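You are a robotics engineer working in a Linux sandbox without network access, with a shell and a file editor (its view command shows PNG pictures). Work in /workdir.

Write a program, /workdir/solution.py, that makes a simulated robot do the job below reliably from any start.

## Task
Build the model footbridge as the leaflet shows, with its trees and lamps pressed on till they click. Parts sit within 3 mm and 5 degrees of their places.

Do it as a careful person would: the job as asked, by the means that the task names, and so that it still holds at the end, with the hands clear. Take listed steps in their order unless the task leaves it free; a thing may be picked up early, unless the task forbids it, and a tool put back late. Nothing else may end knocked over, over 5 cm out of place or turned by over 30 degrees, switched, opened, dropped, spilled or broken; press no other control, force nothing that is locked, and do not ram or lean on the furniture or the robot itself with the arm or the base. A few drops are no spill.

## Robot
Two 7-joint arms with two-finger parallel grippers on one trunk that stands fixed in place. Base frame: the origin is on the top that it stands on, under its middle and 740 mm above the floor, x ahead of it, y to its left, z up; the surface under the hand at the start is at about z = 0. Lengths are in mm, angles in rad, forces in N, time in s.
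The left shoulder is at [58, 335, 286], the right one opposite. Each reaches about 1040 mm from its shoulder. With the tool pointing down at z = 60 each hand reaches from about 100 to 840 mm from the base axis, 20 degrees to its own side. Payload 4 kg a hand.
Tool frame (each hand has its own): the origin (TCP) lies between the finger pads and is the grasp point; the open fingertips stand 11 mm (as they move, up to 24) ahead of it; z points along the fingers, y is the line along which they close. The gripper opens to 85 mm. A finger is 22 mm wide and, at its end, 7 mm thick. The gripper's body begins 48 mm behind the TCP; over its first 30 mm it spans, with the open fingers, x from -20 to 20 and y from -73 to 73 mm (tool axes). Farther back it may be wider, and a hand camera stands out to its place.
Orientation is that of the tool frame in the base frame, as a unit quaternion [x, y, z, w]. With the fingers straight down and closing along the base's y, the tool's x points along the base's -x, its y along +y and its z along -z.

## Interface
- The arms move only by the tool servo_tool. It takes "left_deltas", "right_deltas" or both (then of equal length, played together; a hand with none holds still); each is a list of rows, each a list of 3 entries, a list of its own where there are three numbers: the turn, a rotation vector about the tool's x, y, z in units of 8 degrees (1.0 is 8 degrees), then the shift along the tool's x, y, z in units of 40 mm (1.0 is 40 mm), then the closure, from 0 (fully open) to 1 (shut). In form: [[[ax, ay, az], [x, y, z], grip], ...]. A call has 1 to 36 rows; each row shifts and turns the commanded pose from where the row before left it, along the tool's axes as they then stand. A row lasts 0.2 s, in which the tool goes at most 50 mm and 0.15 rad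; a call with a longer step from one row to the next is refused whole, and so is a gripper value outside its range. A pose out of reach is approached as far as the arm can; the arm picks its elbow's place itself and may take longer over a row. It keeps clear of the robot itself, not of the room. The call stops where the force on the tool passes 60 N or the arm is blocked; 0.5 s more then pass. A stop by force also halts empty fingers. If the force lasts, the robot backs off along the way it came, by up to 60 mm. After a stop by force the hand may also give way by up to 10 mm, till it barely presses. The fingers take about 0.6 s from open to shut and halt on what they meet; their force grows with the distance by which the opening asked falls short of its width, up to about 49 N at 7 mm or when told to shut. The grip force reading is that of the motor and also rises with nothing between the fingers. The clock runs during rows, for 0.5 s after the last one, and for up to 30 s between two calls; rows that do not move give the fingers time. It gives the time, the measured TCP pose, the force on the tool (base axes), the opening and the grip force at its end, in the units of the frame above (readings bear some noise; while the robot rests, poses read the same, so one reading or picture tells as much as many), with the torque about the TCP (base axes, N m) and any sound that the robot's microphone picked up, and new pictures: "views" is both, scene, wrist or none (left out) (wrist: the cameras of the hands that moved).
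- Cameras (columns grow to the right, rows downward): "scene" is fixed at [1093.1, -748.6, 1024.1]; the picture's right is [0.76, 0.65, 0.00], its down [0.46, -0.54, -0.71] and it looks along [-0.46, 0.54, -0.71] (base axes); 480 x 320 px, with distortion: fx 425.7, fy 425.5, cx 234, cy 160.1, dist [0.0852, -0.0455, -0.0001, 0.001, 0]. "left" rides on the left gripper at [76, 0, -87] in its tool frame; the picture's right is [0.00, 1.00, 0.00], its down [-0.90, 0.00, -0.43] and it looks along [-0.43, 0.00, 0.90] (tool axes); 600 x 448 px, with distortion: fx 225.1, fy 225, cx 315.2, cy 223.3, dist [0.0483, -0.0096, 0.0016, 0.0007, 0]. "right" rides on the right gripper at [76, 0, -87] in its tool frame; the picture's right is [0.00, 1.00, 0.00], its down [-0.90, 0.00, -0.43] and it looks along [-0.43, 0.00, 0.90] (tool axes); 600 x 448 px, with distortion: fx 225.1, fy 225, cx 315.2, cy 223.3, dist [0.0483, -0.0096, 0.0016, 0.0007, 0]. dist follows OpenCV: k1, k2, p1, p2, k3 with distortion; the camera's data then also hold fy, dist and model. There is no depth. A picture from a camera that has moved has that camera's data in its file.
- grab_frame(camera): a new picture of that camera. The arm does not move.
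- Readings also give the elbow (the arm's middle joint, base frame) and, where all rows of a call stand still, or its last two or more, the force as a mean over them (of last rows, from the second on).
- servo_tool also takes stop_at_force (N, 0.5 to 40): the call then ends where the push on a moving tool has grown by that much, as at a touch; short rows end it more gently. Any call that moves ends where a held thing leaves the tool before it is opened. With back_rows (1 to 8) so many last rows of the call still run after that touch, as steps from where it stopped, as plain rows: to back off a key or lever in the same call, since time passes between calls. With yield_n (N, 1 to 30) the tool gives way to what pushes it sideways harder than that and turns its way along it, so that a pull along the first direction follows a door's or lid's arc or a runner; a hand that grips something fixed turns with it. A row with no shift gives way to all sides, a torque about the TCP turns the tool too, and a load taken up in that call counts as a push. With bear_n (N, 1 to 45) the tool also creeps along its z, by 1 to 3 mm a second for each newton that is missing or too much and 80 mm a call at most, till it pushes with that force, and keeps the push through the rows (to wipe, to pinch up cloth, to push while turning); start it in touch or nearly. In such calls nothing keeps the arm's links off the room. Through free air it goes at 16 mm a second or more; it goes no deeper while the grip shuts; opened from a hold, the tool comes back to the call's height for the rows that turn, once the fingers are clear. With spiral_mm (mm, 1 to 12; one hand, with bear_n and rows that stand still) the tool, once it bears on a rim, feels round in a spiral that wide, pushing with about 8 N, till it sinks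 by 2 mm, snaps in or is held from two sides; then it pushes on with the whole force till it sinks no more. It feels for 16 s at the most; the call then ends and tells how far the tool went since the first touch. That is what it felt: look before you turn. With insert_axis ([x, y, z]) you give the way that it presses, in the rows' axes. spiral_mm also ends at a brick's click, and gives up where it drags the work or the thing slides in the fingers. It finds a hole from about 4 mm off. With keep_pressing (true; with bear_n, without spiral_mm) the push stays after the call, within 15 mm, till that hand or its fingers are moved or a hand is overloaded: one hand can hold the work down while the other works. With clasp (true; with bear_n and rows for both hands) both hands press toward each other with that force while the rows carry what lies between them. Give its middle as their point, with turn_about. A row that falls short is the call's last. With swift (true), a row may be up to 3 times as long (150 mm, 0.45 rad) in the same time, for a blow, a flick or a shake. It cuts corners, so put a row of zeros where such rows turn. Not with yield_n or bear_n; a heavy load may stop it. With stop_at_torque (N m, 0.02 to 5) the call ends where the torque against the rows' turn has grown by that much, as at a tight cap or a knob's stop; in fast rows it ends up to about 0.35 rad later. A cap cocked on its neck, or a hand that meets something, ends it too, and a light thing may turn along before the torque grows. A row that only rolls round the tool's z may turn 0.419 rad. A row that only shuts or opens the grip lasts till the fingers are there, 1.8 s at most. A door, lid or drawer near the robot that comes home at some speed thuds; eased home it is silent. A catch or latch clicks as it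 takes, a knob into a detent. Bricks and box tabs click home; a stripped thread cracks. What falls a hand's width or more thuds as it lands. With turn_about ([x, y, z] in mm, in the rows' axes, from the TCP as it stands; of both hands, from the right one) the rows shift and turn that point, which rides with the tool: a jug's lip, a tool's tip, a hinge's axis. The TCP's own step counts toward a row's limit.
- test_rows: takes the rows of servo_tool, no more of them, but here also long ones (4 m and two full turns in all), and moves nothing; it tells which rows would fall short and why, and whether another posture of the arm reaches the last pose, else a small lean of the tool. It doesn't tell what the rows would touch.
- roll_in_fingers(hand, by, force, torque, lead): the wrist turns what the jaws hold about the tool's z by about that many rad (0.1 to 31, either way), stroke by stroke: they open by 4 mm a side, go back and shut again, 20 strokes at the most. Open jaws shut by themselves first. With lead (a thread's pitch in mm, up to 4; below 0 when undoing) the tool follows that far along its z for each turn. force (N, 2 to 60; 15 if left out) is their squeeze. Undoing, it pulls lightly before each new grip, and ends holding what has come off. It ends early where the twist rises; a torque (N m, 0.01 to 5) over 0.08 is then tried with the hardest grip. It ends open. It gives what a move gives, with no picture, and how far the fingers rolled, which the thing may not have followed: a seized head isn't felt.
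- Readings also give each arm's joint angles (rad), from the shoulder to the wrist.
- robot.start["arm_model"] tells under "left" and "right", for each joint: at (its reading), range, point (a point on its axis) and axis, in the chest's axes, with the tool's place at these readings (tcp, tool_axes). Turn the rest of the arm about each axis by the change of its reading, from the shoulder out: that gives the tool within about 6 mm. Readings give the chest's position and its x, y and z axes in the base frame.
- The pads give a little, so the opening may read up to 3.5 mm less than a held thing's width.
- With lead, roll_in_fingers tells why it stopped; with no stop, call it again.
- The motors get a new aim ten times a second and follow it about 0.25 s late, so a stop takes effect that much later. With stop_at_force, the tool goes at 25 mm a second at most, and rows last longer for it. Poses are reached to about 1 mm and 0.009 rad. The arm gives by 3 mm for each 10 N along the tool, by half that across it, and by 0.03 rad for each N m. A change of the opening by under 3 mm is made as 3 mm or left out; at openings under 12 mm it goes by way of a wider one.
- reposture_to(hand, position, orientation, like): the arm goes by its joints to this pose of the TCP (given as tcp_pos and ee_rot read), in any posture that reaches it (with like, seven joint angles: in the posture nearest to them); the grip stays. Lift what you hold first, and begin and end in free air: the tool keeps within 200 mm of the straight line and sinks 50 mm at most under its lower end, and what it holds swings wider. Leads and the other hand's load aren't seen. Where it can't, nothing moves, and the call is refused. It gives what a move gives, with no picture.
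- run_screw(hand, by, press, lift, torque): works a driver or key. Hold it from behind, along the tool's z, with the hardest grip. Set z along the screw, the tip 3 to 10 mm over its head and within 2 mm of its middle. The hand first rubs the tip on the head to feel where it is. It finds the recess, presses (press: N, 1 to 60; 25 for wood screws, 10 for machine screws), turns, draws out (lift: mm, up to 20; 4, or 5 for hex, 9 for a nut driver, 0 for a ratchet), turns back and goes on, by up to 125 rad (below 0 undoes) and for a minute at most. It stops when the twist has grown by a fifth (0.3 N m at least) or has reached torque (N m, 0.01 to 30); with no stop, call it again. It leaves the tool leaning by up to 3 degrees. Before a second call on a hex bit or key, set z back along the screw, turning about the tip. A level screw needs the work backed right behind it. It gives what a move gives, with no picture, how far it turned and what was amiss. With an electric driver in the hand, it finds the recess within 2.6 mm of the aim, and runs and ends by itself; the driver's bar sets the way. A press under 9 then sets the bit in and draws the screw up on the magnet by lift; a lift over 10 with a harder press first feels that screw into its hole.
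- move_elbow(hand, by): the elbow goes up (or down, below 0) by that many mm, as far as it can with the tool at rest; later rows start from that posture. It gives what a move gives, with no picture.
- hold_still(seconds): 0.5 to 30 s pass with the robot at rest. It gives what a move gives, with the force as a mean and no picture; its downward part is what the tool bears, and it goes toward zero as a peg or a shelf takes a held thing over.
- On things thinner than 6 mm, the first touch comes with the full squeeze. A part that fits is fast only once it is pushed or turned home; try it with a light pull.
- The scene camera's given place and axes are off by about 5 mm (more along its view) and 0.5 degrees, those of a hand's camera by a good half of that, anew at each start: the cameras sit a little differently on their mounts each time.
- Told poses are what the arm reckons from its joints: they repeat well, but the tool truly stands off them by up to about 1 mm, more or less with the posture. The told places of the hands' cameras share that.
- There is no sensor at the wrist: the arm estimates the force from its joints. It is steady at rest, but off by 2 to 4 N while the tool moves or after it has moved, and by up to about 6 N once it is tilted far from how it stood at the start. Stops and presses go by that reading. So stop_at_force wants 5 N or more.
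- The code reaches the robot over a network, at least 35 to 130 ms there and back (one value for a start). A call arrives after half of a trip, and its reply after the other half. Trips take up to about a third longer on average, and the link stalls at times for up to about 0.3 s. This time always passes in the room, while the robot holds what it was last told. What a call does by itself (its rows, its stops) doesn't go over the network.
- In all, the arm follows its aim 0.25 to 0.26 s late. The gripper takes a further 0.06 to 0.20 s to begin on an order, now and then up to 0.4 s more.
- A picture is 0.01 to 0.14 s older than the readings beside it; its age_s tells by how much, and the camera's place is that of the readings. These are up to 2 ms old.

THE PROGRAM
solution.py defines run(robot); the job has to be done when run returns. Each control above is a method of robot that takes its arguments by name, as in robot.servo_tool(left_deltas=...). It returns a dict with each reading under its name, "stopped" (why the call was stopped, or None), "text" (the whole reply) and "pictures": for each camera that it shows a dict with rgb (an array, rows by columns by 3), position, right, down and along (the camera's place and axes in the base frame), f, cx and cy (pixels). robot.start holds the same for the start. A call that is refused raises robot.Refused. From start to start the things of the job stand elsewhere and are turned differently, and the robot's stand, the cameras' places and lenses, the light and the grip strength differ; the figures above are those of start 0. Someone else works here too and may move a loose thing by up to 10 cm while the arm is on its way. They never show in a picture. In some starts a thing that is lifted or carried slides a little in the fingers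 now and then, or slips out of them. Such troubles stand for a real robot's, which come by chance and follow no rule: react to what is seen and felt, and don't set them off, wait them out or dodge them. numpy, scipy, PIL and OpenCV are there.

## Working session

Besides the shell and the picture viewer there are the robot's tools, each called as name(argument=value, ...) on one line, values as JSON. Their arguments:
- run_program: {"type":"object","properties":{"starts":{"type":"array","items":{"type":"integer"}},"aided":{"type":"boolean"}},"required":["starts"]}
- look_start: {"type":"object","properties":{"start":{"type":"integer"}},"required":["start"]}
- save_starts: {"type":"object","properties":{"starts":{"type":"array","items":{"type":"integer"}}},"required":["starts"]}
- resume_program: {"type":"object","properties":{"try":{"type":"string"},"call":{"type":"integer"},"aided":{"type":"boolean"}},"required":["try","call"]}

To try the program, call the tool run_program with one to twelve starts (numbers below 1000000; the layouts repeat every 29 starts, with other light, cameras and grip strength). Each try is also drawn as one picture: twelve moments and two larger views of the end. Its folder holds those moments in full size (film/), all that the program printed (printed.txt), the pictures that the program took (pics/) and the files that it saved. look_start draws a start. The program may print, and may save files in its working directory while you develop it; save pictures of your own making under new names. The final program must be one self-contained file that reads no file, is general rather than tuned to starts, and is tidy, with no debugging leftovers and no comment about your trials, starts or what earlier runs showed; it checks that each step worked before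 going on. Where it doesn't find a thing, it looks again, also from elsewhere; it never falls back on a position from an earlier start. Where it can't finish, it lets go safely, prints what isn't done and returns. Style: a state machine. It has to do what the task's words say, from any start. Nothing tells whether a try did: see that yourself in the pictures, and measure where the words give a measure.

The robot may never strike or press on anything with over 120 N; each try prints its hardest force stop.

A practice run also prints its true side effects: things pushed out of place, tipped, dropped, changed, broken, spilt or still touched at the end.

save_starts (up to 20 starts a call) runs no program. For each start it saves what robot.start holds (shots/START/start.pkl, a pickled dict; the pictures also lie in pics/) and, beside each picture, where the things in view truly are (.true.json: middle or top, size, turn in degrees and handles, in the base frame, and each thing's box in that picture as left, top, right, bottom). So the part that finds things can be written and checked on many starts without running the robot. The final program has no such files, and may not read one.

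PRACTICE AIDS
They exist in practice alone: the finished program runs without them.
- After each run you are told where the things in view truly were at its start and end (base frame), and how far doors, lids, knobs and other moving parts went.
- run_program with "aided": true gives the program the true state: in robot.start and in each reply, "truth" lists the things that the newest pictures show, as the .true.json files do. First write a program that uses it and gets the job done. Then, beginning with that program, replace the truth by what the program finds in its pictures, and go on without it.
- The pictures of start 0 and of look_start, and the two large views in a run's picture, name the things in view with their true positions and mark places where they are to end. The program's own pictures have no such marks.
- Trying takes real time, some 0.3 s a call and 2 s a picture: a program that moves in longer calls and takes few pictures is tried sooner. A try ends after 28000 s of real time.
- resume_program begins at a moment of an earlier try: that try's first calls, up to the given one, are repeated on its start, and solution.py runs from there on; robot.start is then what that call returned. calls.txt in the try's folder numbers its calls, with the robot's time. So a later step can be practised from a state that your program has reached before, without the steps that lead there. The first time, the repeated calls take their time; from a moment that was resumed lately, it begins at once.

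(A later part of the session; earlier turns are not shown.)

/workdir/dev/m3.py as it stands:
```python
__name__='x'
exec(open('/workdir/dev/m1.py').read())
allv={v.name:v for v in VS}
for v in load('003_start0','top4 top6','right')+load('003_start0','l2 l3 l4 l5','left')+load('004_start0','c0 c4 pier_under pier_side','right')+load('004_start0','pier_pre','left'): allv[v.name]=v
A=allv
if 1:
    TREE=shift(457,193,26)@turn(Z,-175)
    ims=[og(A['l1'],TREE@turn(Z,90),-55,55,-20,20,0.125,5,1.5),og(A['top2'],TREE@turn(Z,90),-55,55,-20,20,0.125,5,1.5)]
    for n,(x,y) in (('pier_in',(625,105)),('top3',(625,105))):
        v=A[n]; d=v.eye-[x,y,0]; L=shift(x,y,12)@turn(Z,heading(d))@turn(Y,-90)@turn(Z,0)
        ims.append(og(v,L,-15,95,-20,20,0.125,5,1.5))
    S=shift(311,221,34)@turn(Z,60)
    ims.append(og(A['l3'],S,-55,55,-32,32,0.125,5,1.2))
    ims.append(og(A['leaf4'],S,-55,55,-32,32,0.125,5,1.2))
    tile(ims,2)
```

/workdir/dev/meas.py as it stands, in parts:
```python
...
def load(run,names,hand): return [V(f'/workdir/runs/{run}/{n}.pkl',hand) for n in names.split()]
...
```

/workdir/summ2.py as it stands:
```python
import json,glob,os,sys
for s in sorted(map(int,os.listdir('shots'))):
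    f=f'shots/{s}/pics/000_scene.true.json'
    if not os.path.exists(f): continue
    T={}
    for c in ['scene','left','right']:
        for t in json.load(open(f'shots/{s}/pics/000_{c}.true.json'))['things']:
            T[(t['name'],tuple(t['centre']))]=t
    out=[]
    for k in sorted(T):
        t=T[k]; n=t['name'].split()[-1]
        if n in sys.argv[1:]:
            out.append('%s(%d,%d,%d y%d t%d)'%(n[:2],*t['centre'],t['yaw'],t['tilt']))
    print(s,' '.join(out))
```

View /workdir/start0/pics/000_scene.png

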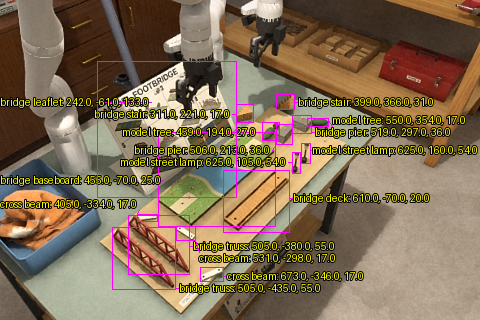

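```bash
cd /workdir && python3 summ2.py stair tree pier beam truss baseboard deck board leaflet | head -420; ls runs/004_start0 runs/003_start0; cat dev/meas.py dev/mont.py
```

```text
0 ba(455,-70,25 y90 t0) de(610,-70,20 y90 t0) le(242,-61,133 y89 t0) pi(506,213,36 y-174 t0) pi(519,297,36 y95 t0) st(311,221,17 y60 t90) st(399,366,31 y45 t23) tr(505,-435,55 y-180 t0) tr(505,-380,55 y-180 t0) be(405,-334,17 y140 t0) be(531,-298,17 y94 t0) be(673,-346,17 y-24 t0) tr(459,194,27 y166 t90) tr(550,354,17 y95 t99)
1 ba(405,-120,25 y90 t0) de(564,-92,20 y-89 t0) le(177,-40,133 y91 t0) pi(464,152,36 y-78 t0) pi(496,242,36 y2 t0) st(347,230,38 y107 t0) st(550,320,26 y-68 t0) tr(455,-485,55 y-180 t0) tr(455,-430,55 y-180 t0) be(346,-376,17 y-42 t0) be(500,-236,17 y6 t0) be(600,-345,17 y-178 t0) tr(414,409,15 y106 t90) tr(419,212,27 y-138 t90)
2 ba(455,-70,25 y90 t0) de(580,-142,20 y94 t0) pi(510,201,36 y-130 t0) pi(563,283,36 y56 t0) bo(525,-70,11 y90 t0) st(452,267,38 y-11 t0) st(681,288,38 y-103 t0) tr(505,-435,55 y-180 t0) tr(505,-380,55 y-180 t0) be(481,-317,17 y-75 t0) be(669,-358,17 y-154 t0) be(672,-193,17 y-164 t0) tr(371,182,27 y104 t90) tr(377,326,27 y81 t90)
3 ba(455,-70,25 y90 t0) de(610,-70,20 y90 t0) pi(482,286,36 y-168 t0) pi(493,209,36 y-77 t0) bo(525,-70,11 y90 t0) st(399,333,38 y-54 t0) st(465,366,26 y-84 t0) tr(505,-435,55 y-180 t0) tr(505,-380,55 y-180 t0) be(550,-190,17 y4 t0) be(599,-300,17 y-96 t0) be(679,-314,17 y60 t0) tr(371,260,27 y96 t92) tr(657,314,27 y147 t90)
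4 ba(412,-20,25 y90 t0) de(598,-48,20 y-104 t0) pi(525,195,36 y90 t0) pi(562,279,36 y118 t0) bo(525,-70,11 y90 t0) st(417,375,26 y10 t0) st(484,321,38 y81 t0) tr(505,-435,55 y-180 t0) tr(505,-380,55 y-180 t0) be(470,-325,17 y-69 t0) be(618,-277,17 y-105 t0) be(673,-370,17 y4 t0) tr(371,244,27 y-107 t90) tr(544,351,18 y65 t99)
5 ba(446,-67,25 y89 t0) de(601,-69,20 y89 t0) pi(519,197,36 y89 t0) pi(550,259,36 y137 t0) bo(516,-68,11 y89 t0) st(330,295,32 y-143 t14) st(458,362,32 y-126 t12) tr(492,-433,55 y179 t0) tr(492,-378,55 y179 t0) be(504,-315,17 y147 t0) be(618,-244,17 y-81 t0) be(669,-188,17 y-28 t0) tr(579,370,15 y44 t90) tr(641,322,27 y113 t90)
6 ba(455,-70,25 y90 t0) de(610,-70,20 y90 t0) pi(494,195,36 y15 t0) pi(525,275,36 y90 t0) bo(525,-70,11 y90 t0) st(387,185,38 y-87 t0) st(398,300,38 y66 t0) tr(505,-435,55 y180 t0) tr(505,-380,55 y180 t0) be(452,-308,17 y45 t0) be(638,-283,17 y47 t0) be(666,-62,17 y-3 t0) tr(613,323,27 y105 t90) tr(671,343,21 y134 t109)
7 ba(455,-70,25 y90 t0) de(610,-70,20 y90 t0) pi(525,275,36 y90 t0) pi(566,213,36 y156 t0) bo(525,-70,11 y90 t0) st(379,171,38 y5 t0) st(401,378,26 y-87 t0) tr(505,-435,55 y-180 t0) tr(505,-380,55 y-180 t0) be(502,-308,17 y-45 t0) be(668,-268,17 y-85 t0) be(679,-126,17 y-146 t0) tr(462,280,27 y124 t90) tr(674,208,27 y-106 t90)
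8 ba(455,-120,25 y90 t0) de(610,-120,20 y90 t0) pi(508,248,36 y63 t0) pi(511,159,36 y-43 t0) bo(525,-120,11 y90 t0) st(344,269,26 y86 t0) st(658,291,35 y125 t19) tr(505,-485,55 y180 t0) tr(505,-430,55 y180 t0) be(376,-347,17 y-101 t0) be(568,-352,17 y146 t0) be(643,-385,17 y-44 t0) tr(498,373,15 y29 t90) tr(571,306,20 y154 t78)
9 ba(461,-107,25 y-84 t0) de(610,-70,20 y90 t0) pi(521,264,36 y178 t0) pi(525,195,36 y90 t0) bo(525,-70,11 y90 t0) st(350,268,34 y160 t17) st(686,257,38 y-114 t0) tr(505,-435,55 y-180 t0) tr(505,-380,55 y-180 t0) be(464,-346,17 y-89 t0) be(660,-240,17 y-80 t0) be(672,-349,17 y17 t0) tr(466,315,27 y7 t90) tr(651,369,15 y-149 t90)
10 ba(455,-70,25 y90 t0) de(617,-131,20 y104 t0) pi(492,266,36 y-13 t0) pi(577,270,36 y-80 t0) bo(525,-70,11 y90 t0) st(341,246,33 y-162 t16) st(604,361,26 y-28 t0) tr(505,-435,55 y-180 t0) tr(505,-380,55 y-180 t0) be(423,-343,17 y63 t0) be(615,-289,17 y110 t0) be(674,-347,17 y-107 t0) tr(344,187,22 y118 t75) tr(682,360,15 y-159 t90)
11 ba(371,-11,25 y135 t0) de(481,99,20 y135 t0) pi(157,296,36 y-113 t0) pi(233,226,36 y135 t0) bo(421,39,11 y135 t0) st(1,230,30 y-91 t21) st(115,79,32 y51 t13) tr(626,-194,55 y-135 t0) tr(665,-233,55 y-135 t0) be(498,-235,17 y-128 t0) be(654,6,17 y58 t0) be(704,-55,17 y43 t0) tr(201,348,27 y-85 t90) tr(314,350,27 y-122 t90)
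12 ba(455,-70,25 y90 t0) de(610,-70,20 y90 t0) pi(507,296,36 y74 t0) pi(525,195,36 y90 t0) bo(525,-70,11 y90 t0) st(338,269,26 y-69 t0) st(547,378,26 y-76 t0) tr(505,-435,55 y-180 t0) tr(505,-380,55 y-180 t0) be(423,-339,17 y52 t0) be(564,-239,17 y16 t0) be(659,-251,17 y-114 t0) tr(403,303,27 y171 t90) tr(456,197,27 y170 t90)
13 ba(457,-68,25 y90 t0) de(612,-69,20 y90 t0) pi(496,184,36 y-17 t0) pi(541,262,36 y104 t0) bo(527,-68,11 y90 t0) st(333,286,31 y21 t11) st(682,312,38 y-92 t0) tr(505,-433,55 y180 t0) tr(505,-378,55 y180 t0) be(395,-322,17 y115 t0) be(552,-306,17 y-49 t0) be(645,-309,17 y120 t0) tr(488,388,15 y140 t90) tr(563,322,27 y-86 t90)
15 ba(455,-70,25 y90 t0) de(610,-70,20 y90 t0) pi(525,195,36 y90 t0) pi(557,253,36 y-173 t0) bo(525,-70,11 y90 t0) st(313,292,17 y51 t90) st(550,397,26 y-81 t0) tr(505,-435,55 y-180 t0) tr(505,-380,55 y-180 t0) be(502,-311,17 y-151 t0) be(661,-351,17 y40 t0) be(677,-257,17 y-143 t0) tr(435,363,18 y99 t99) tr(681,315,27 y-18 t90)
16 ba(455,-70,25 y90 t0) de(610,-70,20 y90 t0) le(228,-48,133 y95 t0) pi(482,289,36 y-168 t0) pi(547,186,36 y-144 t0) st(368,236,38 y-68 t0) st(415,344,34 y127 t17) tr(505,-435,55 y-180 t0) tr(505,-380,55 y-180 t0) be(405,-347,17 y-73 t0) be(589,-306,17 y163 t0) be(676,-278,17 y-145 t0) tr(473,221,27 y-153 t90) tr(665,245,27 y74 t90)
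17 ba(459,-164,25 y90 t0) de(614,-165,20 y90 t0) pi(529,101,36 y90 t0) pi(555,162,36 y-173 t0) bo(529,-164,11 y90 t0) st(416,223,38 y-60 t0) st(545,277,17 y-4 t90) tr(508,-529,55 y180 t0) tr(508,-474,55 y180 t0) be(572,-327,17 y116 t0) be(608,-425,17 y90 t0) be(670,-460,17 y178 t0) tr(345,99,18 y-160 t99) tr(447,136,27 y62 t90)
18 ba(455,-70,25 y90 t0) de(610,-70,20 y90 t0) pi(525,195,36 y90 t0) pi(564,265,36 y-39 t0) bo(525,-70,11 y90 t0) st(321,272,27 y56 t61) st(331,328,31 y11 t12) tr(505,-435,55 y-180 t0) tr(505,-380,55 y-180 t0) be(354,-159,5 y-177 t0) be(441,-341,17 y53 t0) be(662,-367,17 y27 t0) tr(448,193,27 y-119 t90) tr(487,316,27 y-176 t90)
19 ba(405,-70,25 y90 t0) de(560,-70,20 y90 t0) pi(521,186,36 y153 t0) pi(523,298,36 y150 t0) bo(475,-70,11 y90 t0) st(519,377,26 y-179 t0) st(620,217,38 y173 t0) tr(455,-435,55 y-180 t0) tr(455,-380,55 y-180 t0) be(361,-340,17 y52 t0) be(555,-238,17 y90 t0) be(572,-342,17 y105 t0) tr(291,250,18 y-104 t99) tr(628,162,27 y-123 t90)
20 ba(455,-70,25 y90 t0) de(610,-70,20 y90 t0) pi(497,194,36 y40 t0) pi(572,194,36 y52 t0) bo(525,-70,11 y90 t0) st(323,268,17 y-104 t90) st(427,370,17 y5 t90) tr(505,-435,55 y-180 t0) tr(505,-380,55 y-180 t0) be(341,-134,5 y179 t180) be(560,-307,17 y125 t0) be(651,-294,17 y-144 t0) tr(604,258,27 y57 t90) tr(651,356,15 y7 t90)
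22 ba(455,-70,25 y90 t0) de(610,-70,20 y90 t0) pi(514,180,36 y-112 t0) pi(576,294,36 y-97 t0) bo(525,-70,11 y90 t0) st(341,267,32 y-9 t14) st(354,339,34 y149 t18) tr(505,-435,55 y180 t0) tr(505,-380,55 y180 t0) be(409,-329,17 y-58 t0) be(478,-323,17 y49 t0) be(651,-320,17 y41 t0) tr(478,371,15 y51 t90) tr(670,378,15 y21 t90)
23 ba(455,-70,25 y90 t0) de(610,-70,20 y90 t0) pi(546,284,36 y143 t0) pi(557,185,36 y-157 t0) bo(525,-70,11 y90 t0) st(442,252,38 y-43 t0) st(446,389,17 y-28 t90) tr(505,-435,55 y-180 t0) tr(505,-380,55 y-180 t0) be(432,-326,17 y-121 t0) be(512,-308,17 y92 t0) be(666,-288,17 y47 t0) tr(324,272,15 y-148 t90) tr(655,300,27 y91 t90)
24 ba(476,-125,25 y96 t0) de(610,-120,20 y90 t0) pi(510,209,36 y43 t0) pi(549,134,36 y-39 t0) bo(525,-120,11 y90 t0) st(536,306,32 y156 t14) st(691,316,26 y-143 t0) tr(505,-485,55 y180 t0) tr(505,-430,55 y180 t0) be(622,-355,17 y173 t0) be(673,-181,17 y23 t0) be(678,-264,17 y33 t0) tr(425,324,15 y78 t90) tr(583,239,27 y-177 t90)
25 ba(447,-153,25 y-86 t0) de(610,-70,20 y90 t0) le(237,-65,133 y90 t0) pi(525,195,36 y90 t0) pi(525,275,36 y90 t0) st(383,208,38 y-60 t0) st(629,361,32 y40 t13) tr(505,-435,55 y-180 t0) tr(505,-380,55 y-180 t0) be(575,-279,17 y-79 t0) be(638,-253,17 y4 t0) be(673,-152,17 y-9 t0) tr(385,374,15 y160 t90) tr(671,170,27 y163 t90)
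26 ba(457,-65,25 y91 t0) de(580,-113,20 y-90 t0) pi(506,260,36 y46 t0) pi(523,201,36 y91 t0) bo(527,-64,11 y91 t0) st(471,351,34 y110 t16) st(582,362,32 y161 t15) tr(511,-374,55 y-179 t0) tr(512,-429,55 y-179 t0) be(450,-325,17 y-47 t0) be(595,-321,17 y146 t0) be(673,-177,17 y162 t0) tr(673,152,27 y-67 t90) tr(674,312,27 y174 t90)
27 ba(455,-70,25 y90 t0) de(610,-70,20 y90 t0) pi(525,195,36 y90 t0) pi(550,278,36 y168 t0) bo(525,-70,11 y90 t0) st(315,331,17 y-77 t90) st(415,253,38 y77 t0) tr(505,-435,55 y180 t0) tr(505,-380,55 y180 t0) be(516,-302,17 y-89 t0) be(672,-228,17 y-109 t0) be(678,-359,17 y-157 t0) tr(547,459,15 y75 t90) tr(643,279,27 y36 t90)
28 ba(450,-68,25 y89 t0) de(605,-69,20 y89 t0) le(229,-26,133 y92 t0) pi(493,277,36 y158 t0) pi(576,237,36 y-138 t0) st(390,296,38 y-25 t0) st(613,381,26 y-31 t0) tr(497,-433,55 y179 t0) tr(497,-378,55 y179 t0) be(416,-321,17 y91 t0) be(598,-283,17 y89 t0) be(626,-330,17 y-105 t0) tr(538,362,15 y97 t90) tr(673,270,27 y-77 t90)
43 ba(448,-163,25 y89 t0) de(603,-164,20 y89 t0) le(243,-78,133 y91 t0) pi(512,99,36 y-148 t0) pi(521,182,36 y89 t0) st(381,220,38 y160 t0) st(654,149,38 y53 t0) tr(494,-528,55 y179 t0) tr(495,-473,55 y179 t0) be(411,-431,17 y54 t0) be(546,-282,17 y177 t0) be(659,-135,17 y5 t0) tr(595,230,27 y-105 t90) tr(632,280,15 y171 t90)
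runs/003_start0:
calls.txt
film
film.png
l0.pkl
l1.pkl
l2.pkl
l3.pkl
l4.pkl
l5.pkl
leaf0.pkl
leaf1.pkl
leaf2.pkl
leaf3.pkl
leaf4.pkl
pics
printed.txt
solution.py
top0.pkl
top1.pkl
top2.pkl
top3.pkl
top4.pkl
top5.pkl
top6.pkl
v0.pkl

runs/004_start0:
c0.pkl
c1.pkl
c2.pkl
c3.pkl
c4.pkl
c5.pkl
calls.txt
film
film.png
g135_0.pkl
g180_0.pkl
g180_85.pkl
g270_85.pkl
g90_0.pkl
g90_34.pkl
g90_85.pkl
own135_0.pkl
own180_0.pkl
own180_85.pkl
own270_85.pkl
own90_0.pkl
own90_34.pkl
own90_85.pkl
pics
pier_in.pkl
pier_pre.pkl
pier_side.pkl
pier_under.pkl
printed.txt
solution.py
import sys,pickle,glob,time
for f in ['a_geom','b_kit','c_view']: exec(open(f'/workdir/src/{f}.py').read())
np.set_printoptions(precision=2, suppress=True, linewidth=160)
MOUNT={'left':Mount(),'right':Mount()}
def V(f,hand):
    d=pickle.load(open(f,'rb')); L=d['last']
    tool=frame(Rotation.from_quat(L[hand+'_ee_rot']).as_matrix(),L[hand+'_tcp_pos'])
    v=View(d['pic'],MOUNT[hand],tool,L[hand+'_width']); v.name=f.split('/')[-1][:-4]; v.hand=hand; v.last=L
    return v
def ortho(s,T,x0,x1,y0,y1,res):
    xs=np.arange(x0,x1,res);ys=np.arange(y1,y0,-res); gx,gy=np.meshgrid(xs,ys)
    u,ok=s.project(carry(T,np.c_[gx.ravel(),gy.ravel(),0*gx.ravel()])); u[~ok]=-100; u=u.reshape(*gx.shape,2).astype(np.float32)
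    return cv2.remap(np.ascontiguousarray(s.rgb),u[...,0],u[...,1],cv2.INTER_CUBIC)
def grid(im,x0,x1,y0,y1,res,step=10):
    im=im.copy(); o=im.copy()
    for x in np.arange(np.ceil(x0/step)*step,x1,step):
        c=int(round((x-x0)/res)); cv2.line(o,(c,0),(c,im.shape[0]),(0,255,255),1); cv2.putText(im,'%d'%x,(c+2,12),0,0.4,(255,0,255),1);cv2.putText(o,'%d'%x,(c+2,12),0,0.4,(255,0,255),1)
    for y in np.arange(np.ceil(y0/step)*step,y1,step):
        r=int(round((y1-y)/res)); cv2.line(o,(0,r),(im.shape[1],r),(0,255,255),1); cv2.putText(im,'%d'%y,(2,r-2),0,0.4,(255,0,255),1);cv2.putText(o,'%d'%y,(2,r-2),0,0.4,(255,0,255),1)
    return cv2.addWeighted(im,0.65,o,0.35,0)
def og(v,T,x0,x1,y0,y1,res,step=10,gain=1): return grid(np.clip(ortho(v,T,x0,x1,y0,y1,res)*float(gain),0,255).astype(np.uint8),x0,x1,y0,y1,res,step)
def load(run,names,hand): return [V(f'/workdir/runs/{run}/{n}.pkl',hand) for n in names.split()]
def tile(ims,cols,out='/workdir/pics/a.png'):
    h=max(i.shape[0] for i in ims);w=max(i.shape[1] for i in ims); rows=(len(ims)+cols-1)//cols
    W=np.zeros((rows*h,cols*w,3),np.uint8)
    for k,i in enumerate(ims): W[k//cols*h:k//cols*h+i.shape[0],k%cols*w:k%cols*w+i.shape[1]]=i
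    cv2.imwrite(out,W[:,:,::-1])
def overlay(v,items,size=470,others=(),pad=8,box=None,gain=1):
    us=[visible_edges(v,s,T,others)[1] for s,T in items]; al=np.vstack(us)
    if box is None:
        if len(al)==0: return np.zeros((size,size,3),np.uint8)
        c=(al.min(0)+al.max(0))/2; r=(al.max(0)-al.min(0)).max()/2+pad
    else: c,r=np.array(box[:2]),box[2]
    sc=size/(2*r); M=np.array([[sc,0,size/2-sc*c[0]],[0,sc,size/2-sc*c[1]]])
    im=cv2.warpAffine(np.clip(v.rgb*float(gain),0,255).astype(np.uint8),M,(size,size),flags=cv2.INTER_CUBIC)
    for k,u in enumerate(us):
        for p in u@M[:,:2].T+M[:,2]: cv2.circle(im,tuple(np.round(p*16).astype(int)),14,[(0,255,255),(255,0,255),(255,255,0),(255,255,255)][k%4],-1,cv2.LINE_AA,4)
    cv2.putText(im,getattr(v,'name',''),(3,14),0,0.5,(255,0,255),1)
    return im
def show(T): 
    return '%s rot %s'%(T[:3,3],np.degrees(Rotation.from_matrix(T[:3,:3]).as_euler('xyz')))
import sys,pickle,numpy as np,cv2
# mont.py out cols scale files...
out,cols,sc=sys.argv[1],int(sys.argv[2]),float(sys.argv[3])
ims=[]
for f in sys.argv[4:]:
    crop=None
    if ':' in f: f,c=f.split(':'); crop=list(map(int,c.split(',')))
    im=pickle.load(open(f,'rb'))['pic']['rgb'][:,:,::-1] if f.endswith('pkl') else cv2.imread(f)
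    if crop: im=im[crop[1]:crop[3],crop[0]:crop[2]]
    im=cv2.resize(np.ascontiguousarray(im),None,fx=sc,fy=sc,interpolation=cv2.INTER_CUBIC)
    cv2.putText(im,f.split('/')[-1],(3,14),0,0.5,(255,0,255),1)
    ims.append(im)
h=max(i.shape[0] for i in ims);w=max(i.shape[1] for i in ims)
rows=(len(ims)+cols-1)//cols
W=np.zeros((rows*h,cols*w,3),np.uint8)
for k,i in enumerate(ims): W[k//cols*h:k//cols*h+i.shape[0],k%cols*w:k%cols*w+i.shape[1]]=i
cv2.imwrite(out,W)
```

```bash
cd /workdir && R=runs/003_start0 && python3 dev/mont.py pics/a.png 3 1.0 $R/leaf1.pkl $R/leaf2.pkl $R/top0.pkl $R/top2.pkl $R/top4.pkl $R/l1.pkl $R/l2.pkl $R/l3.pkl $R/top5.pkl; cat dev/e1.py dev/m4.py dev/m1.py; cat shots/0/pics/000_scene.true.json | head -60
```

```text
def run(robot):
    b=B(robot)
    print(robot.start.keys())
    b.go('left',[([405,350,330],DOWN)])
    h='right'
    b.go(h,[([500,-100,330],rz(-90)@DOWN),([450,-60,300],rz(-180)@DOWN)])
    r=robot.grab_frame(camera=h); print(r.keys(), r['text'])
    b.snap(h,'v0')
    for i,(y,z,x) in enumerate([(-60,230,400),(-160,230,340),(40,230,340),(-160,150,390),(40,150,390)]):
        b.go(h,[([x,y,z],ry(25)@rz(-180)@DOWN)])
        b.snap(h,'leaf%d'%i)
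    print(b.last['text'])
    b.go(h,[([500,-60,200],rz(-180)@DOWN)])
    for i,(x,y,z) in enumerate([(440,-200,100),(440,-70,100),(440,60,100),(600,-70,100),(600,100,150),(500,-400,170),(400,-334,70)]):
        b.go(h,[([x,y,200],rz(-180)@DOWN),([x,y,z],rz(-180)@DOWN)])
        b.snap(h,'top%d'%i)
        b.go(h,[([x,y,200],rz(-180)@DOWN)])
    b.go(h,[([450,-300,300],rz(-180)@DOWN)])
    h='left'
    b.go(h,[([450,300,250],rz(90)@DOWN),([450,300,200],rz(180)@DOWN)])
    for i,(x,y,z) in enumerate([(470,250,170),(460,200,110),(399,366,110),(311,221,110),(550,354,100),(620,130,140)]):
        b.go(h,[([x,y,200],rz(180)@DOWN),([x,y,z],rz(180)@DOWN)])
        b.snap(h,'l%d'%i)
        b.go(h,[([x,y,200],rz(180)@DOWN)])
__name__='x'
exec(open('/workdir/dev/m3.py').read().split('if 1:')[0])
def mktree(p):
    r0,z1,r2,z2,rt,z3,*c=p
    zs=[z3,33,41,51,62,72,81,90]
    return Shape(1).lathe([(r0,0),(r0,z1),(r2,z2)],rims=(0,1),sides=24).lathe([(rt,z2),(rt-.4,z3+1)],sides=24).lathe(list(zip(c,zs)),rims=(7,),sides=24).finish()
T0=shift(457,193,26)@turn(Z,-85)@turn(Y,90)@shift(0,0,-45)
vs=[A[n] for n in 'l1 top2 l2 l0 pier_in'.split()]
x0=[11,12,5,17,4,27,6,11.5,14.5,15.3,14.5,12,8,2.5]
T0=fit(vs,mktree(x0),T0,Prior(T0,5,3),(8,5,3,2))
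x,T=shapefit(mktree,x0,vs,T0,Prior(T0,5,3),iters=8); s=mktree(x); print('tree',x,show(T),edge_support(vs,s,T))
ims=[overlay(v,[(s,T)],460,gain=1.3) for v in vs[:3]]
def mklamp(p):
    r0,z1,z2,rp,z3,r3,z4,r4,r5,r6,z6=p
    return Shape(1).lathe([(r0,0),(r0,z1),(rp+.5,z2)],rims=(0,1),sides=24).lathe([(rp,z2),(rp,z3)],sides=24).lathe([(r3,z3),(r4,z4)],rims=(0,),sides=24).lathe([(r5,z4),(r6,z6)],rims=(0,1),sides=24).finish()
x0=[9,15,22,2.5,64,5,78,7,8,2,84]
for y in (105,160):
  T0=shift(625,y,12)
  vs=[A[n] for n in 'pier_in top4 l5 l0 top3 c3'.split()]
  x,T=shapefit(mklamp,x0,vs,T0,Prior(T0,.3,.5),iters=8); s=mklamp(x); print('lamp',x,show(T),edge_support(vs,s,T))
ims+=[overlay(v,[(s,T)],460,gain=1.3) for v in vs[:1]]
def mkpier(p):
    a,z1,z2,h,r,b=p
    s=Shape(1.5).box(-15,15,-29,29,z2,h).box(-15+a,15-a,-29+a,29-a,z1,z2).box(-15+b,15-b,-29+b,29-b,0,z1)
    s.lathe([(3,h),(3,46),(2,48)],rims=(2,),sides=24)
    return s.circle(0,17,0,r).circle(0,-17,0,r).finish()
x0=[1,12,31,36,3.6,0.3]
T0=shift(519,297,12)@turn(Z,95); vs=[A[n] for n in 'l1 l2 l4 l0'.split()]
x,T=shapefit(mkpier,x0,vs,T0,Prior(T0,1,1),iters=8); s=mkpier(x); print('pier',x,show(T),edge_support(vs,s,T))
ims+=[overlay(v,[(s,T)],460,gain=1.3) for v in vs[:2]]
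v=A['pier_under']; L=v.last; TL=frame(Rotation.from_quat(L['left_ee_rot']).as_matrix(),L['left_tcp_pos'])
T0=TL@shift(0,0,41)@turn(X,180)@turn(Z,90)
T0=fit([v],s,T0,Prior(T0,3,3),(8,5,3,2))
x,T=shapefit(mkpier,x,[v],T0,Prior(T0,2,2),iters=8); s=mkpier(x); print('pier',x,show(inverse(TL)@T),edge_support([v],s,T))
ims+=[overlay(v,[(s,T)],460,gain=1.3)]
def mkbeam(p):
    y,r,h=p
    return Shape(1).box(-7,7,-29,29,0,h).circle(0,y,h,r).circle(0,-y,h,r).finish()
T0=shift(405,-334,12)@turn(Z,140); vs=[A[n] for n in 'top6 top0 c1 top5'.split()]
x,T=shapefit(mkbeam,[22,2.7,9],vs,T0,Prior(T0,1,1),iters=8); s=mkbeam(x); print('beam',x,show(T),edge_support(vs,s,T))
ims+=[overlay(v,[(s,T)],460) for v in vs[:1]]
def mkdeck(p):
    a,b,c,r,x=p
    s=Shape(2).box(-125,125,-29,29,0,15).circle(x,0,15,r).circle(-x,0,15,r)
    for g in(-1,1): s.paint([(-c,g*a,15),(c,g*a,15),(c,g*b,15),(-c,g*b,15),(-c,g*a,15)])
    return s.finish()
T0=shift(610,-70,12)@turn(Z,90); vs=[A[n] for n in 'top3 c3 c2 c4'.split()]
x,T=shapefit(mkdeck,[18,26,119.5,3.6,105],vs,T0,Prior(T0,1,1),iters=8); s=mkdeck(x); print('deck',x,show(T),edge_support(vs,s,T))
ims+=[overlay(A['c3'],[(s,T)],460,box=(318,240,55),gain=1.5),overlay(A['c4'],[(s,T)],460,box=(320,255,55),gain=1.5),overlay(A['top4'],[(s,T)],460,box=(430,170,55),gain=1.5)]
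def mkstair(p):
    s=Shape(1.5)
    for i in range(6): s.box(-30+10*i,30,-17,17,8.5*i,8.5*i+8.5)
    return s.circle(p[0],0,0,p[2]).circle(p[1],0,0,p[3]).finish()
T0=shift(311,221,17)@turn(Z,60)@turn(X,-90)@shift(0,0,-25.5); vs=[A[n] for n in 'leaf4 l3 l1'.split()]
T0=fit(vs,mkstair([20,-8,3.6,3.6]),T0,Prior(T0,2,2))
x,T=shapefit(mkstair,[20,-8,3.6,3.6],vs,T0,Prior(T0,1,1),iters=8); s=mkstair(x); print('stair',x,show(T),edge_support(vs,s,T))
ims+=[overlay(v,[(s,T)],460) for v in vs[:1]]
tile(ims,4)
exec(open('/workdir/dev/meas.py').read())
for k,e in pickle.load(open('/workdir/dev/mount0.pkl','rb')).items(): MOUNT[k].error=e
BASE=shift(455,-70,16)@turn(Z,90)
sh=baseboard_shape()
def selfcal(v):
    T=fit([v],sh,BASE,Prior(BASE,.3,1.5),(5,3,2,2))
    v.told=BASE@inverse(T)@v.told; v.tool=BASE@inverse(T)@v.tool
    return v
VS=[selfcal(v) for v in load('003_start0','leaf3 leaf4 top0 top1 top2 top3 top5','right')+load('004_start0','c1 c3 c2','right')+load('003_start0','l0 l1','left')+load('004_start0','pier_in','left')]
from scipy.optimize import minimize
def shapefit(make,x0,views,T,prior=None,iters=6,others=()):
    x=np.array(x0,float)
    for it in range(iters):
        reach=[4,3,2,2,2,2,2,2][it]
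        s=make(x)
        if prior: T=fit(views,s,T,prior,(reach,2),others)
        A=[];b=[]
        ss=[make(x+0.1*e) for e in np.eye(len(x))]
        from scipy.spatial import cKDTree
        for v in views:
            P,u,n=visible_edges(v,s,T,others)
            if len(P)<4: continue
            off,w=match_edges(v,u,n,reach); w=np.sqrt(w/(1+(off/(.3*reach))**2)**2)
            J=[]
            for s2 in ss:
                P2,u2,n2=visible_edges(v,s2,T,others)
                d,i=cKDTree(np.c_[P2,n2**2*3]).query(np.c_[P,n**2*3])
                j=np.sum((u2[i]-u)*n2[i],1)*np.sign(np.sum(n*n2[i],1))/0.1; w=w*(d<1.3); J.append(j)
            G=np.einsum('ni,nij->nj',n,v.gradient(carry(T,P)))
            J=np.array(J).T
            if prior: J=np.c_[J,np.cross(carry(T,P)-T[:3,3],G),G]
            A.append(J*w[:,None]);b.append(off*w)
        A=np.vstack(A);b=np.concatenate(b); H=A.T@A+0.5*np.eye(A.shape[1])
        if prior: H[-6:,-6:]+=prior.scale.T@prior.scale
        x+=np.linalg.solve(H,A.T@b)[:len(x)]
    return x,T
def mkpeg(p):
    x,y,r,h,rt,c=p
    return Shape(1).lathe([(r,12),(r,12+h-c),(rt,12+h)],x,y,rims=(2,),sides=24).finish()
if __name__=='__main__':
  ims=[]
  for g in [(105,18,3,14),(105,-18,3,14),(-105,18,3,14),(-105,-18,3,14),(137,0,3,9),(165,0,3,9),(-137,0,3,9),(-165,0,3,9),(160,50,3.5,12),(-160,50,3.5,12),(172,-50,3,12),(-172,-50,3,12)]:
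    x,_=shapefit(mkpeg,list(g)+[2,2],VS,BASE,iters=8)
    s=mkpeg(x); print(g,x,'%.2f %d'%edge_support(VS,s,BASE))
    if g[0]>0:
        for v in (VS[1],VS[3],VS[4],VS[8],VS[11],VS[12]): ims.append(overlay(v,[(s,BASE)],200))
  tile(ims,9)
{"time_s": 0.0, "things": [{"name": "bridge baseboard", "centre": [455.0, -70.0, 25.0], "size": [400.0, 140.0, 26.0], "yaw": 90.0, "tilt": 0, "foot_top_z": [12.0, 38.0], "box": [158, 132, 275, 226]}, {"name": "bridge deck", "centre": [610.0, -70.0, 20.0], "size": [250.0, 58.0, 15.0], "yaw": 90.0, "tilt": 0, "foot_top_z": [12.0, 27.0], "box": [223, 170, 289, 232]}, {"name": "bridge pier", "centre": [506.0, 213.0, 36.0], "size": [30.0, 58.0, 48.0], "yaw": -174.0, "tilt": 0, "foot_top_z": [12.0, 60.0], "box": [276, 124, 292, 144]}, {"name": "bridge stair", "centre": [311.0, 221.0, 17.0], "size": [60.0, 34.0, 51.0], "yaw": 60.0, "tilt": 90, "foot_top_z": [0.0, 34.0], "box": [236, 104, 253, 122]}, {"name": "bridge truss", "centre": [505.0, -380.0, 55.0], "size": [236.0, 6.0, 85.0], "yaw": -180.0, "tilt": 0, "foot_top_z": [12.0, 97.0], "box": [128, 215, 189, 274]}, {"name": "bridge pier", "centre": [519.0, 297.0, 36.0], "size": [30.0, 58.0, 48.0], "yaw": 95.0, "tilt": 0, "foot_top_z": [12.0, 60.0], "box": [292, 115, 311, 133]}, {"name": "bridge stair", "centre": [399.0, 366.0, 31.0], "size": [60.0, 34.0, 51.0], "yaw": 45.0, "tilt": 23, "foot_top_z": [0.0, 61.0], "box": [276, 94, 294, 109]}, {"name": "bridge truss", "centre": [505.0, -435.0, 55.0], "size": [236.0, 6.0, 85.0], "yaw": -180.0, "tilt": 0, "foot_top_z": [12.0, 97.0], "box": [112, 227, 175, 289]}, {"name": "cross beam", "centre": [673.0, -346.0, 17.0], "size": [14.0, 58.0, 9.0], "yaw": -24.0, "tilt": 0, "foot_top_z": [12.0, 21.0], "box": [200, 267, 223, 281]}, {"name": "cross beam",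 "centre": [405.0, -334.0, 17.0], "size": [14.0, 58.0, 9.0], "yaw": 140.0, "tilt": 0, "foot_top_z": [12.0, 21.0], "box": [137, 214, 157, 221]}, {"name": "cross beam", "centre": [531.0, -298.0, 17.0], "size": [14.0, 58.0, 9.0], "yaw": 94.0, "tilt": 0, "foot_top_z": [12.0, 21.0], "box": [176, 226, 195, 240]}, {"name": "model street lamp", "centre": [625.0, 105.0, 54.0], "size": [18.0, 18.0, 84.0], "yaw": 90.0, "tilt": 0, "foot_top_z": [12.0, 96.0], "box": [292, 152, 300, 173]}, {"name": "model tree", "centre": [459.0, 194.0, 27.0], "size": [30.0, 30.0, 90.0], "yaw": 166.0, "tilt": 90, "foot_top_z": [12.0, 42.0], "box": [262, 122, 279, 140]}, {"name": "model street lamp", "centre": [625.0, 160.0, 54.0], "size": [18.0, 18.0, 84.0], "yaw": 90.0, "tilt": 0, "foot_top_z": [12.0, 96.0], "box": [301, 143, 310, 163]}, {"name": "model tree", "centre": [550.0, 354.0, 17.0], "size": [30.0, 30.0, 90.0], "yaw": 95.0, "tilt": 99, "foot_top_z": [-7.0, 41.0], "box": [307, 118, 328, 126]}, {"name": "bridge leaflet", "centre": [242.0, -61.0, 133.0], "size": [420.0, 193.0, 265.0], "yaw": 89.0, "tilt": 0, "foot_top_z": [0.0, 265.0], "box": [97, 61, 236, 197]}]}
```

View /workdir/pics/a.png

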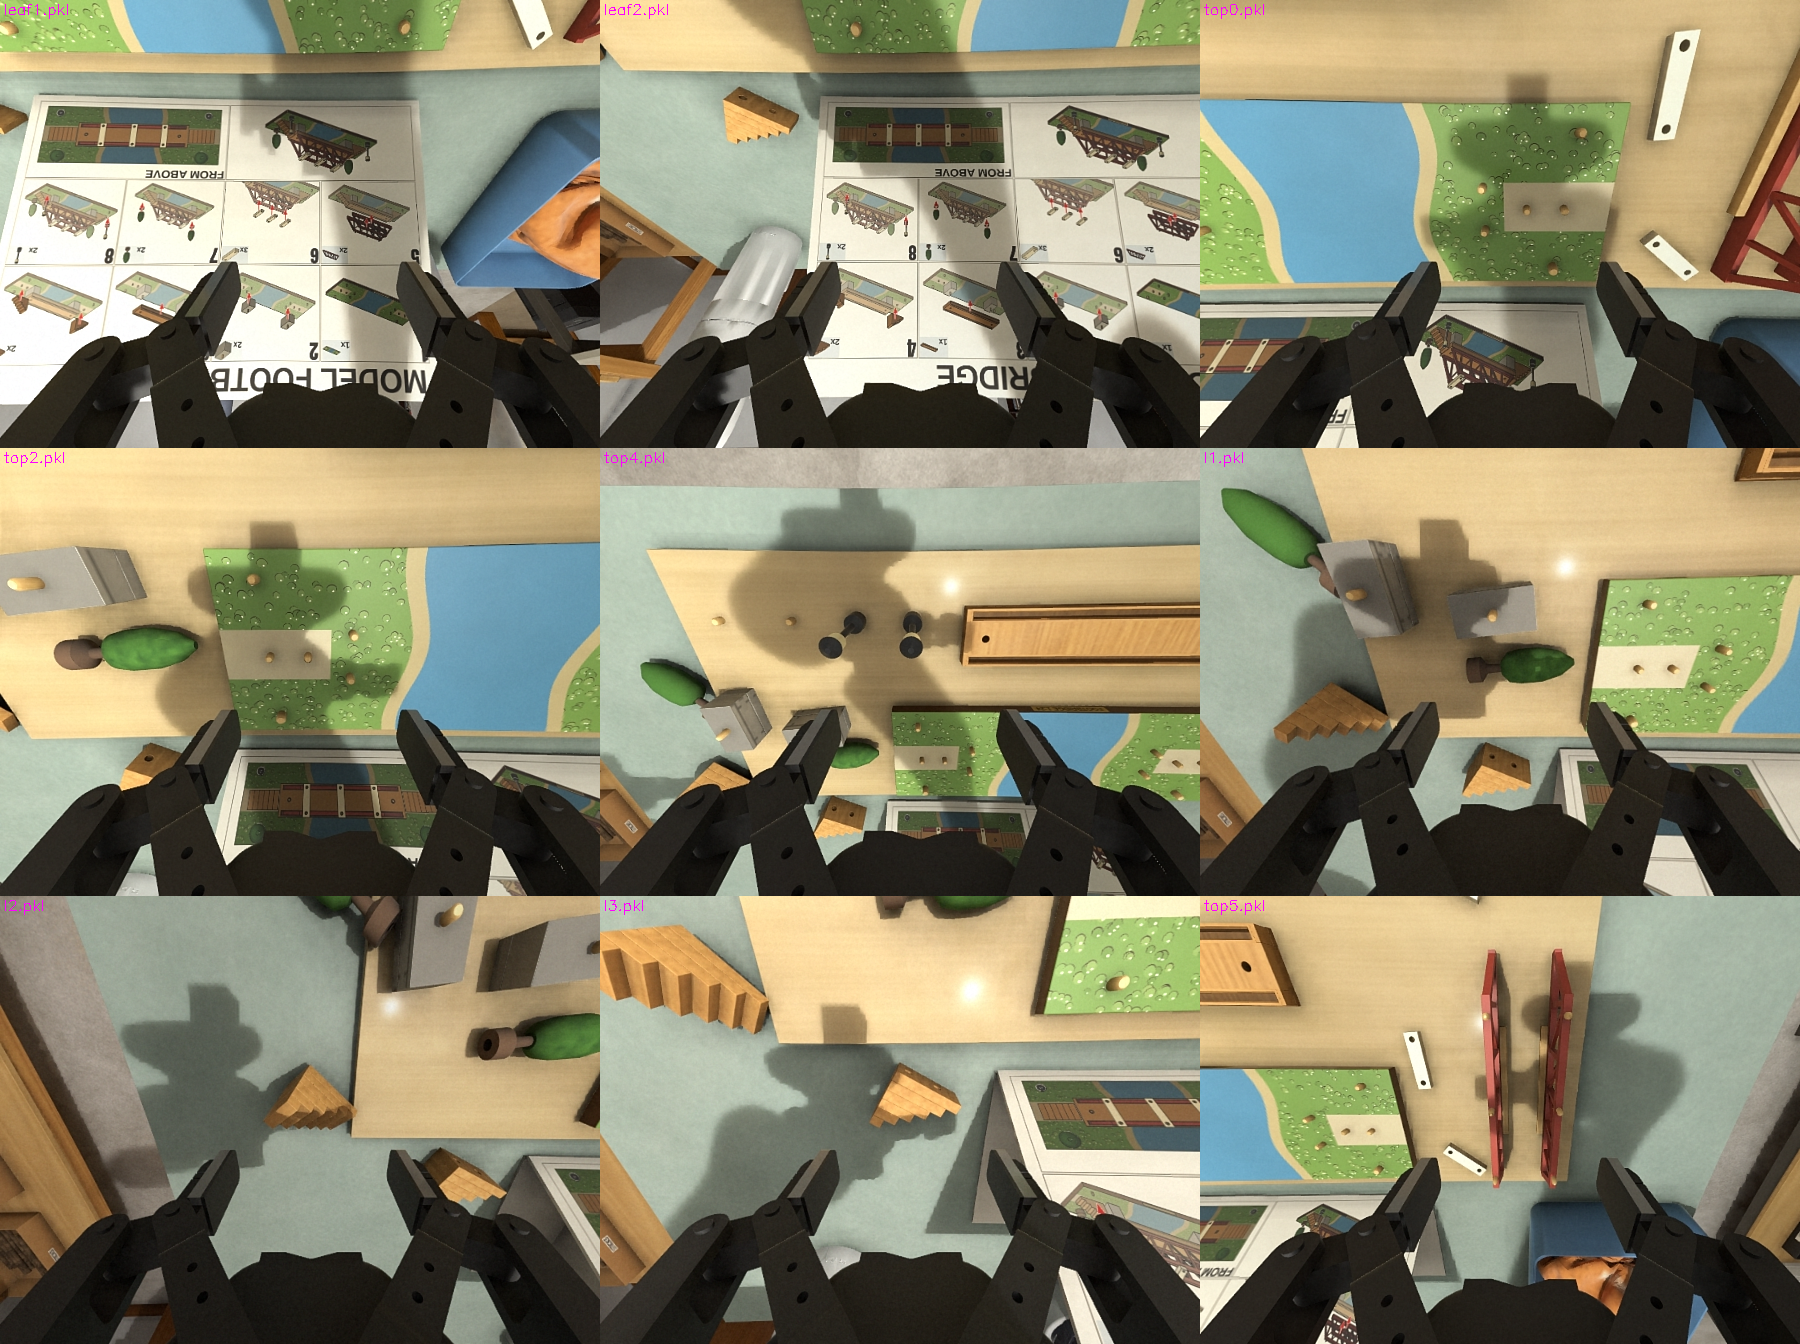

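```bash
cd /workdir && python3 dev/mont.py pics/a.png 3 1.05 shots/11/pics/000_scene.png shots/11/pics/000_left.png shots/11/pics/000_right.png shots/17/pics/000_scene.png shots/17/pics/000_left.png shots/17/pics/000_right.png shots/25/pics/000_scene.png shots/25/pics/000_left.png shots/25/pics/000_right.png; python3 -c "
import pickle,numpy as np,glob
d=pickle.load(open('shots/0/start.pkl','rb'))
print(d.keys()); print(d['arm_model'])
for k,v in d['pictures']['left'].items():
    if k!='rgb': print(k,v)
for s in sorted(int(p.split('/')[1]) for p in glob.glob('shots/*')):
    d=pickle.load(open(f'shots/{s}/start.pkl','rb')); print(s,d['left_tcp_pos'],d['right_tcp_pos'],d['left_ee_rot'],d['right_ee_rot'],d['left_joint angles'][6],d['right_joint angles'][6],d['pictures']['scene']['position'],d['chest position'])
"
```

```text
dict_keys(['stopped', 'text', 't', 'left_tcp_pos', 'left_ee_rot', 'left_ft_force', 'left_torque', 'left_width', 'left_gripper_force', 'left_joint angles', 'left_elbow', 'right_tcp_pos', 'right_ee_rot', 'right_ft_force', 'right_torque', 'right_width', 'right_gripper_force', 'right_joint angles', 'right_elbow', 'chest position', 'chest axes', 'pictures', 'arm_model'])
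{'left': {'at': [-0.40841, 0.26197, -0.90617, 1.72142, 0.21572, 1.26309, 2.59478], 'range': [[-3.05433, 3.05433], [-2.19911, 2.19911], [-3.05433, 3.05433], [0.03491, 2.53073], [-3.05433, 3.05433], [-2.04204, 2.04204], [-3.05433, 3.05433]], 'point': [[60.0, 330.0, -128.3], [57.9, 334.9, 0.0], [105.3, 362.4, 203.2], [152.4, 378.5, 407.7], [319.2, 269.7, 345.9], [405.4, 217.0, 313.9], [405.3, 216.9, 146.4]], 'axis': [[0.0, 0.0, -1.0], [-0.3972, 0.9177, 0.0], [0.2377, 0.1029, 0.9659], [0.4527, 0.868, -0.2038], [0.814, -0.4957, -0.3028], [0.5201, 0.8541, 0.0002], [0.0002, 0.0001, -1.0]], 'slides': [False, False, False, False, False, False, False], 'tcp': [405.3, 216.9, 4.4], 'tool_axes': [[-1.0, 0.0002, -0.0002], [0.0002, 1.0, 0.0001], [0.0002, 0.0001, -1.0]]}, 'right': {'at': [0.19426, 0.33842, -0.44139, 1.38597, 0.14347, 1.4481, 2.51066], 'range': [[-3.05433, 3.05433], [-2.19911, 2.19911], [-3.05433, 3.05433], [0.03491, 2.53073], [-3.05433, 3.05433], [-2.04204, 2.04204], [-3.05433, 3.05433]], 'point': [[60.0, -330.0, -128.3], [61.0, -335.3, 0.0], [130.8, -328.0, 198.5], [195.7, -309.4, 397.8], [359.1, -182.2, 373.4], [443.9, -120.0, 360.5], [443.9, -119.8, 193.0]], 'axis': [[0.0, 0.0, 1.0], [-0.193, 0.9812, 0.0], [-0.3258, -0.0641, -0.9433], [-0.5699, 0.8094, 0.1418], [-0.8014, -0.5856, 0.1217], [-0.59, 0.8074, -0.0001], [-0.0007, -0.0004, 1.0]], 'slides': [False, False, False, False, False, False, False], 'tcp': [444.0, -119.8, 51.0], 'tool_axes': [[-1.0, -0.0001, -0.0007], [-0.0001, 1.0, 0.0004], [0.0007, 0.0004, -1.0]]}}
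position [330.2 217.  376.7]
right [ 9.e-04  1.e+00 -6.e-04]
down [ 9.023e-01 -6.000e-04  4.311e-01]
along [ 4.311e-01 -9.000e-04 -9.023e-01]
f 225.1
cx 315.2
cy 223.3
fy 225.0
dist [ 0.0483 -0.0096  0.0016  0.0007  0.    ]
model radial
age_s 0.102
0 [405.3, 216.9, 290.2] [444.1, -119.7, 336.7] [0.0, 1.0, 0.0, 0.0] [0.0, 1.0, 0.0, 0.0] 2.595 2.512 [1093.1 -748.6 1024.1] [-0.1, 0.1, 285.9]
1 [390.2, 244.4, 350.2] [368.7, -75.3, 342.8] [-0.001, 1.0, 0.0, 0.001] [0.0, 1.0, 0.0, 0.0] 2.267 2.396 [777.3 756.8 712.4] [-0.0, 0.0, 285.9]
2 [466.2, 279.6, 340.7] [432.3, -156.3, 308.3] [-0.001, 1.0, 0.0, 0.0] [0.0, 1.0, 0.0, 0.0] 2.627 2.47 [988.9 647.1 767.5] [0.0, -0.1, 285.7]
3 [498.7, 342.4, 339.4] [437.9, -139.6, 326.6] [-0.001, 1.0, 0.0, 0.0] [0.0, 1.0, 0.0, 0.0] -2.773 2.454 [ 922.  -481.4  932.7] [0.1, 0.1, 285.7]
4 [467.5, 275.3, 287.7] [450.0, -90.1, 254.2] [0.0, 1.0, 0.001, 0.0] [-0.001, 1.0, 0.0, -0.001] 2.429 2.4 [ 886.3 1022.9  877.1] [-0.0, -0.1, 285.9]
5 [519.8, 319.6, 259.1] [451.9, -84.4, 277.1] [-0.002, 1.0, 0.0, 0.0] [-0.001, 1.0, 0.0, 0.0] 2.697 2.396 [806.7 468.4 935.1] [0.1, 0.0, 285.7]
6 [388.2, 246.4, 344.9] [448.8, -99.8, 262.9] [0.001, 1.0, 0.0, 0.001] [0.0, 1.0, 0.0, 0.0] 2.182 2.407 [1029.3  567.4  635.2] [-0.1, 0.1, 285.7]
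7 [511.3, 290.1, 267.3] [452.6, -80.4, 302.9] [0.0, 1.0, 0.0, 0.001] [0.0, 1.0, 0.0, 0.0] 2.532 2.463 [1002.4  388.   961.4] [-0.0, -0.1, 285.6]
8 [488.7, 239.2, 320.7] [432.9, -155.1, 322.3] [0.0, 1.0, -0.001, 0.001] [0.0, 1.0, 0.0, 0.0] 2.688 2.489 [ 927.   629.2 1256. ] [0.1, -0.1, 285.9]
9 [387.6, 248.3, 353.5] [451.6, -88.4, 292.3] [-0.001, 1.0, 0.002, 0.002] [-0.001, 1.0, 0.0, 0.001] 2.164 2.426 [1072.8  887.6  975.2] [-0.1, 0.1, 285.7]
10 [522.5, 346.1, 263.8] [437.8, -140.8, 263.2] [0.0, 1.0, 0.0, 0.0] [0.0, 1.0, 0.001, 0.001] -2.681 2.452 [ 943.  -549.2  854.9] [0.2, -0.0, 285.6]
11 [447.5, 439.7, 346.5] [376.2, -7.9, 284.0] [0.0, 1.0, 0.0, 0.001] [0.0, 1.0, 0.001, 0.0] -2.429 2.346 [1166.7 -295.8  652.4] [0.1, 0.2, 285.6]
12 [471.3, 271.4, 259.4] [451.4, -88.2, 274.3] [-0.001, 1.0, 0.0, 0.001] [0.0, 1.0, 0.0, 0.0] 2.347 2.396 [ 976.5 -671.4  740.4] [0.1, 0.0, 285.8]
13 [383.0, 253.8, 326.6] [438.6, -138.8, 274.3] [0.001, 1.0, -0.001, 0.0] [0.0, 1.0, -0.001, 0.0] 2.283 2.457 [ 919.9 -662.2  789.5] [-0.1, -0.1, 285.9]
15 [467.7, 277.1, 317.4] [449.4, -92.2, 270.4] [-0.003, 1.0, 0.001, 0.0] [0.0, 1.0, 0.0, -0.002] 2.608 2.395 [ 985.9 -702.8  642.9] [-0.0, -0.1, 285.8]
16 [416.5, 194.1, 351.4] [433.0, -156.2, 344.6] [0.0, 1.0, 0.0, -0.001] [0.0, 1.0, 0.0, 0.0] 2.679 2.484 [1035.3  613.9  663.6] [-0.2, 0.0, 285.9]
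17 [438.0, 137.7, 319.7] [494.7, -225.4, 283.4] [0.0, 1.0, 0.0, 0.0] [0.0, 1.0, 0.001, 0.001] 2.539 2.428 [953.8 527.6 691.2] [0.0, 0.0, 285.7]
18 [420.6, 186.5, 286.7] [449.7, -94.0, 267.6] [0.0, 1.0, 0.0, 0.0] [0.001, 1.0, 0.0, 0.001] 2.491 2.742 [1087.5 -606.3  783.1] [-0.1, 0.1, 285.9]
19 [403.0, 223.0, 319.0] [442.7, -122.3, 335.4] [-0.002, 1.0, -0.001, 0.0] [-0.001, 1.0, 0.001, 0.0] 2.356 2.473 [1160.4  639.5 1084.7] [0.0, 0.1, 285.8]
20 [432.2, 330.9, 262.2] [442.4, -124.2, 311.9] [-0.002, 1.0, 0.0, 0.001] [0.0, 1.0, 0.001, 0.0] 2.45 2.443 [ 907.4 -540.6  811. ] [-0.0, -0.1, 285.7]
22 [456.8, 295.3, 285.9] [449.7, -90.7, 282.4] [-0.001, 1.0, 0.0, 0.0] [-0.002, 1.0, -0.001, 0.0] 2.204 2.421 [1282.2 1117.7 1255.2] [-0.2, -0.1, 285.8]
23 [394.9, 235.6, 328.2] [441.0, -129.2, 323.2] [-0.001, 1.0, 0.0, 0.0] [0.0, 1.0, 0.001, -0.001] 2.21 2.44 [825.6 727.8 628.6] [0.0, 0.2, 285.7]
24 [446.8, 308.8, 312.2] [450.8, -91.2, 307.6] [0.002, 1.0, -0.001, 0.0] [0.0, 1.0, 0.0, 0.0] 2.377 2.442 [1012.8 -791.3  694. ] [0.0, 0.1, 285.8]
25 [452.6, 301.2, 312.8] [427.2, -170.8, 333.0] [-0.001, 1.0, 0.0, 0.0] [-0.001, 1.0, 0.001, 0.001] 2.421 2.517 [1230.3 -648.1 1167. ] [-0.0, 0.1, 285.7]
26 [425.3, 338.7, 317.9] [446.0, -112.7, 280.2] [-0.001, 1.0, 0.0, 0.0] [-0.001, 1.0, 0.0, 0.0] 2.285 2.428 [859.  414.5 925.6] [-0.0, -0.2, 285.8]
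27 [481.7, 253.4, 285.0] [442.5, -125.0, 335.8] [-0.001, 1.0, -0.001, 0.0] [0.0, 1.0, 0.0, 0.0] 2.662 2.494 [ 964.4 -528.9  912.4] [-0.0, -0.1, 285.8]
28 [394.3, 237.1, 299.7] [367.3, -82.5, 327.8] [0.0, 1.0, 0.0, 0.0] [-0.001, 1.0, 0.0, 0.001] 2.121 2.403 [1284.7  845.4  854.6] [-0.1, -0.2, 285.7]
43 [424.8, 175.1, 347.3] [432.0, -157.9, 349.2] [0.0, 1.0, 0.0, 0.0] [-0.001, 1.0, 0.0, 0.0] 2.424 2.52 [806.7 685.4 682.5] [-0.0, -0.0, 285.8]
```

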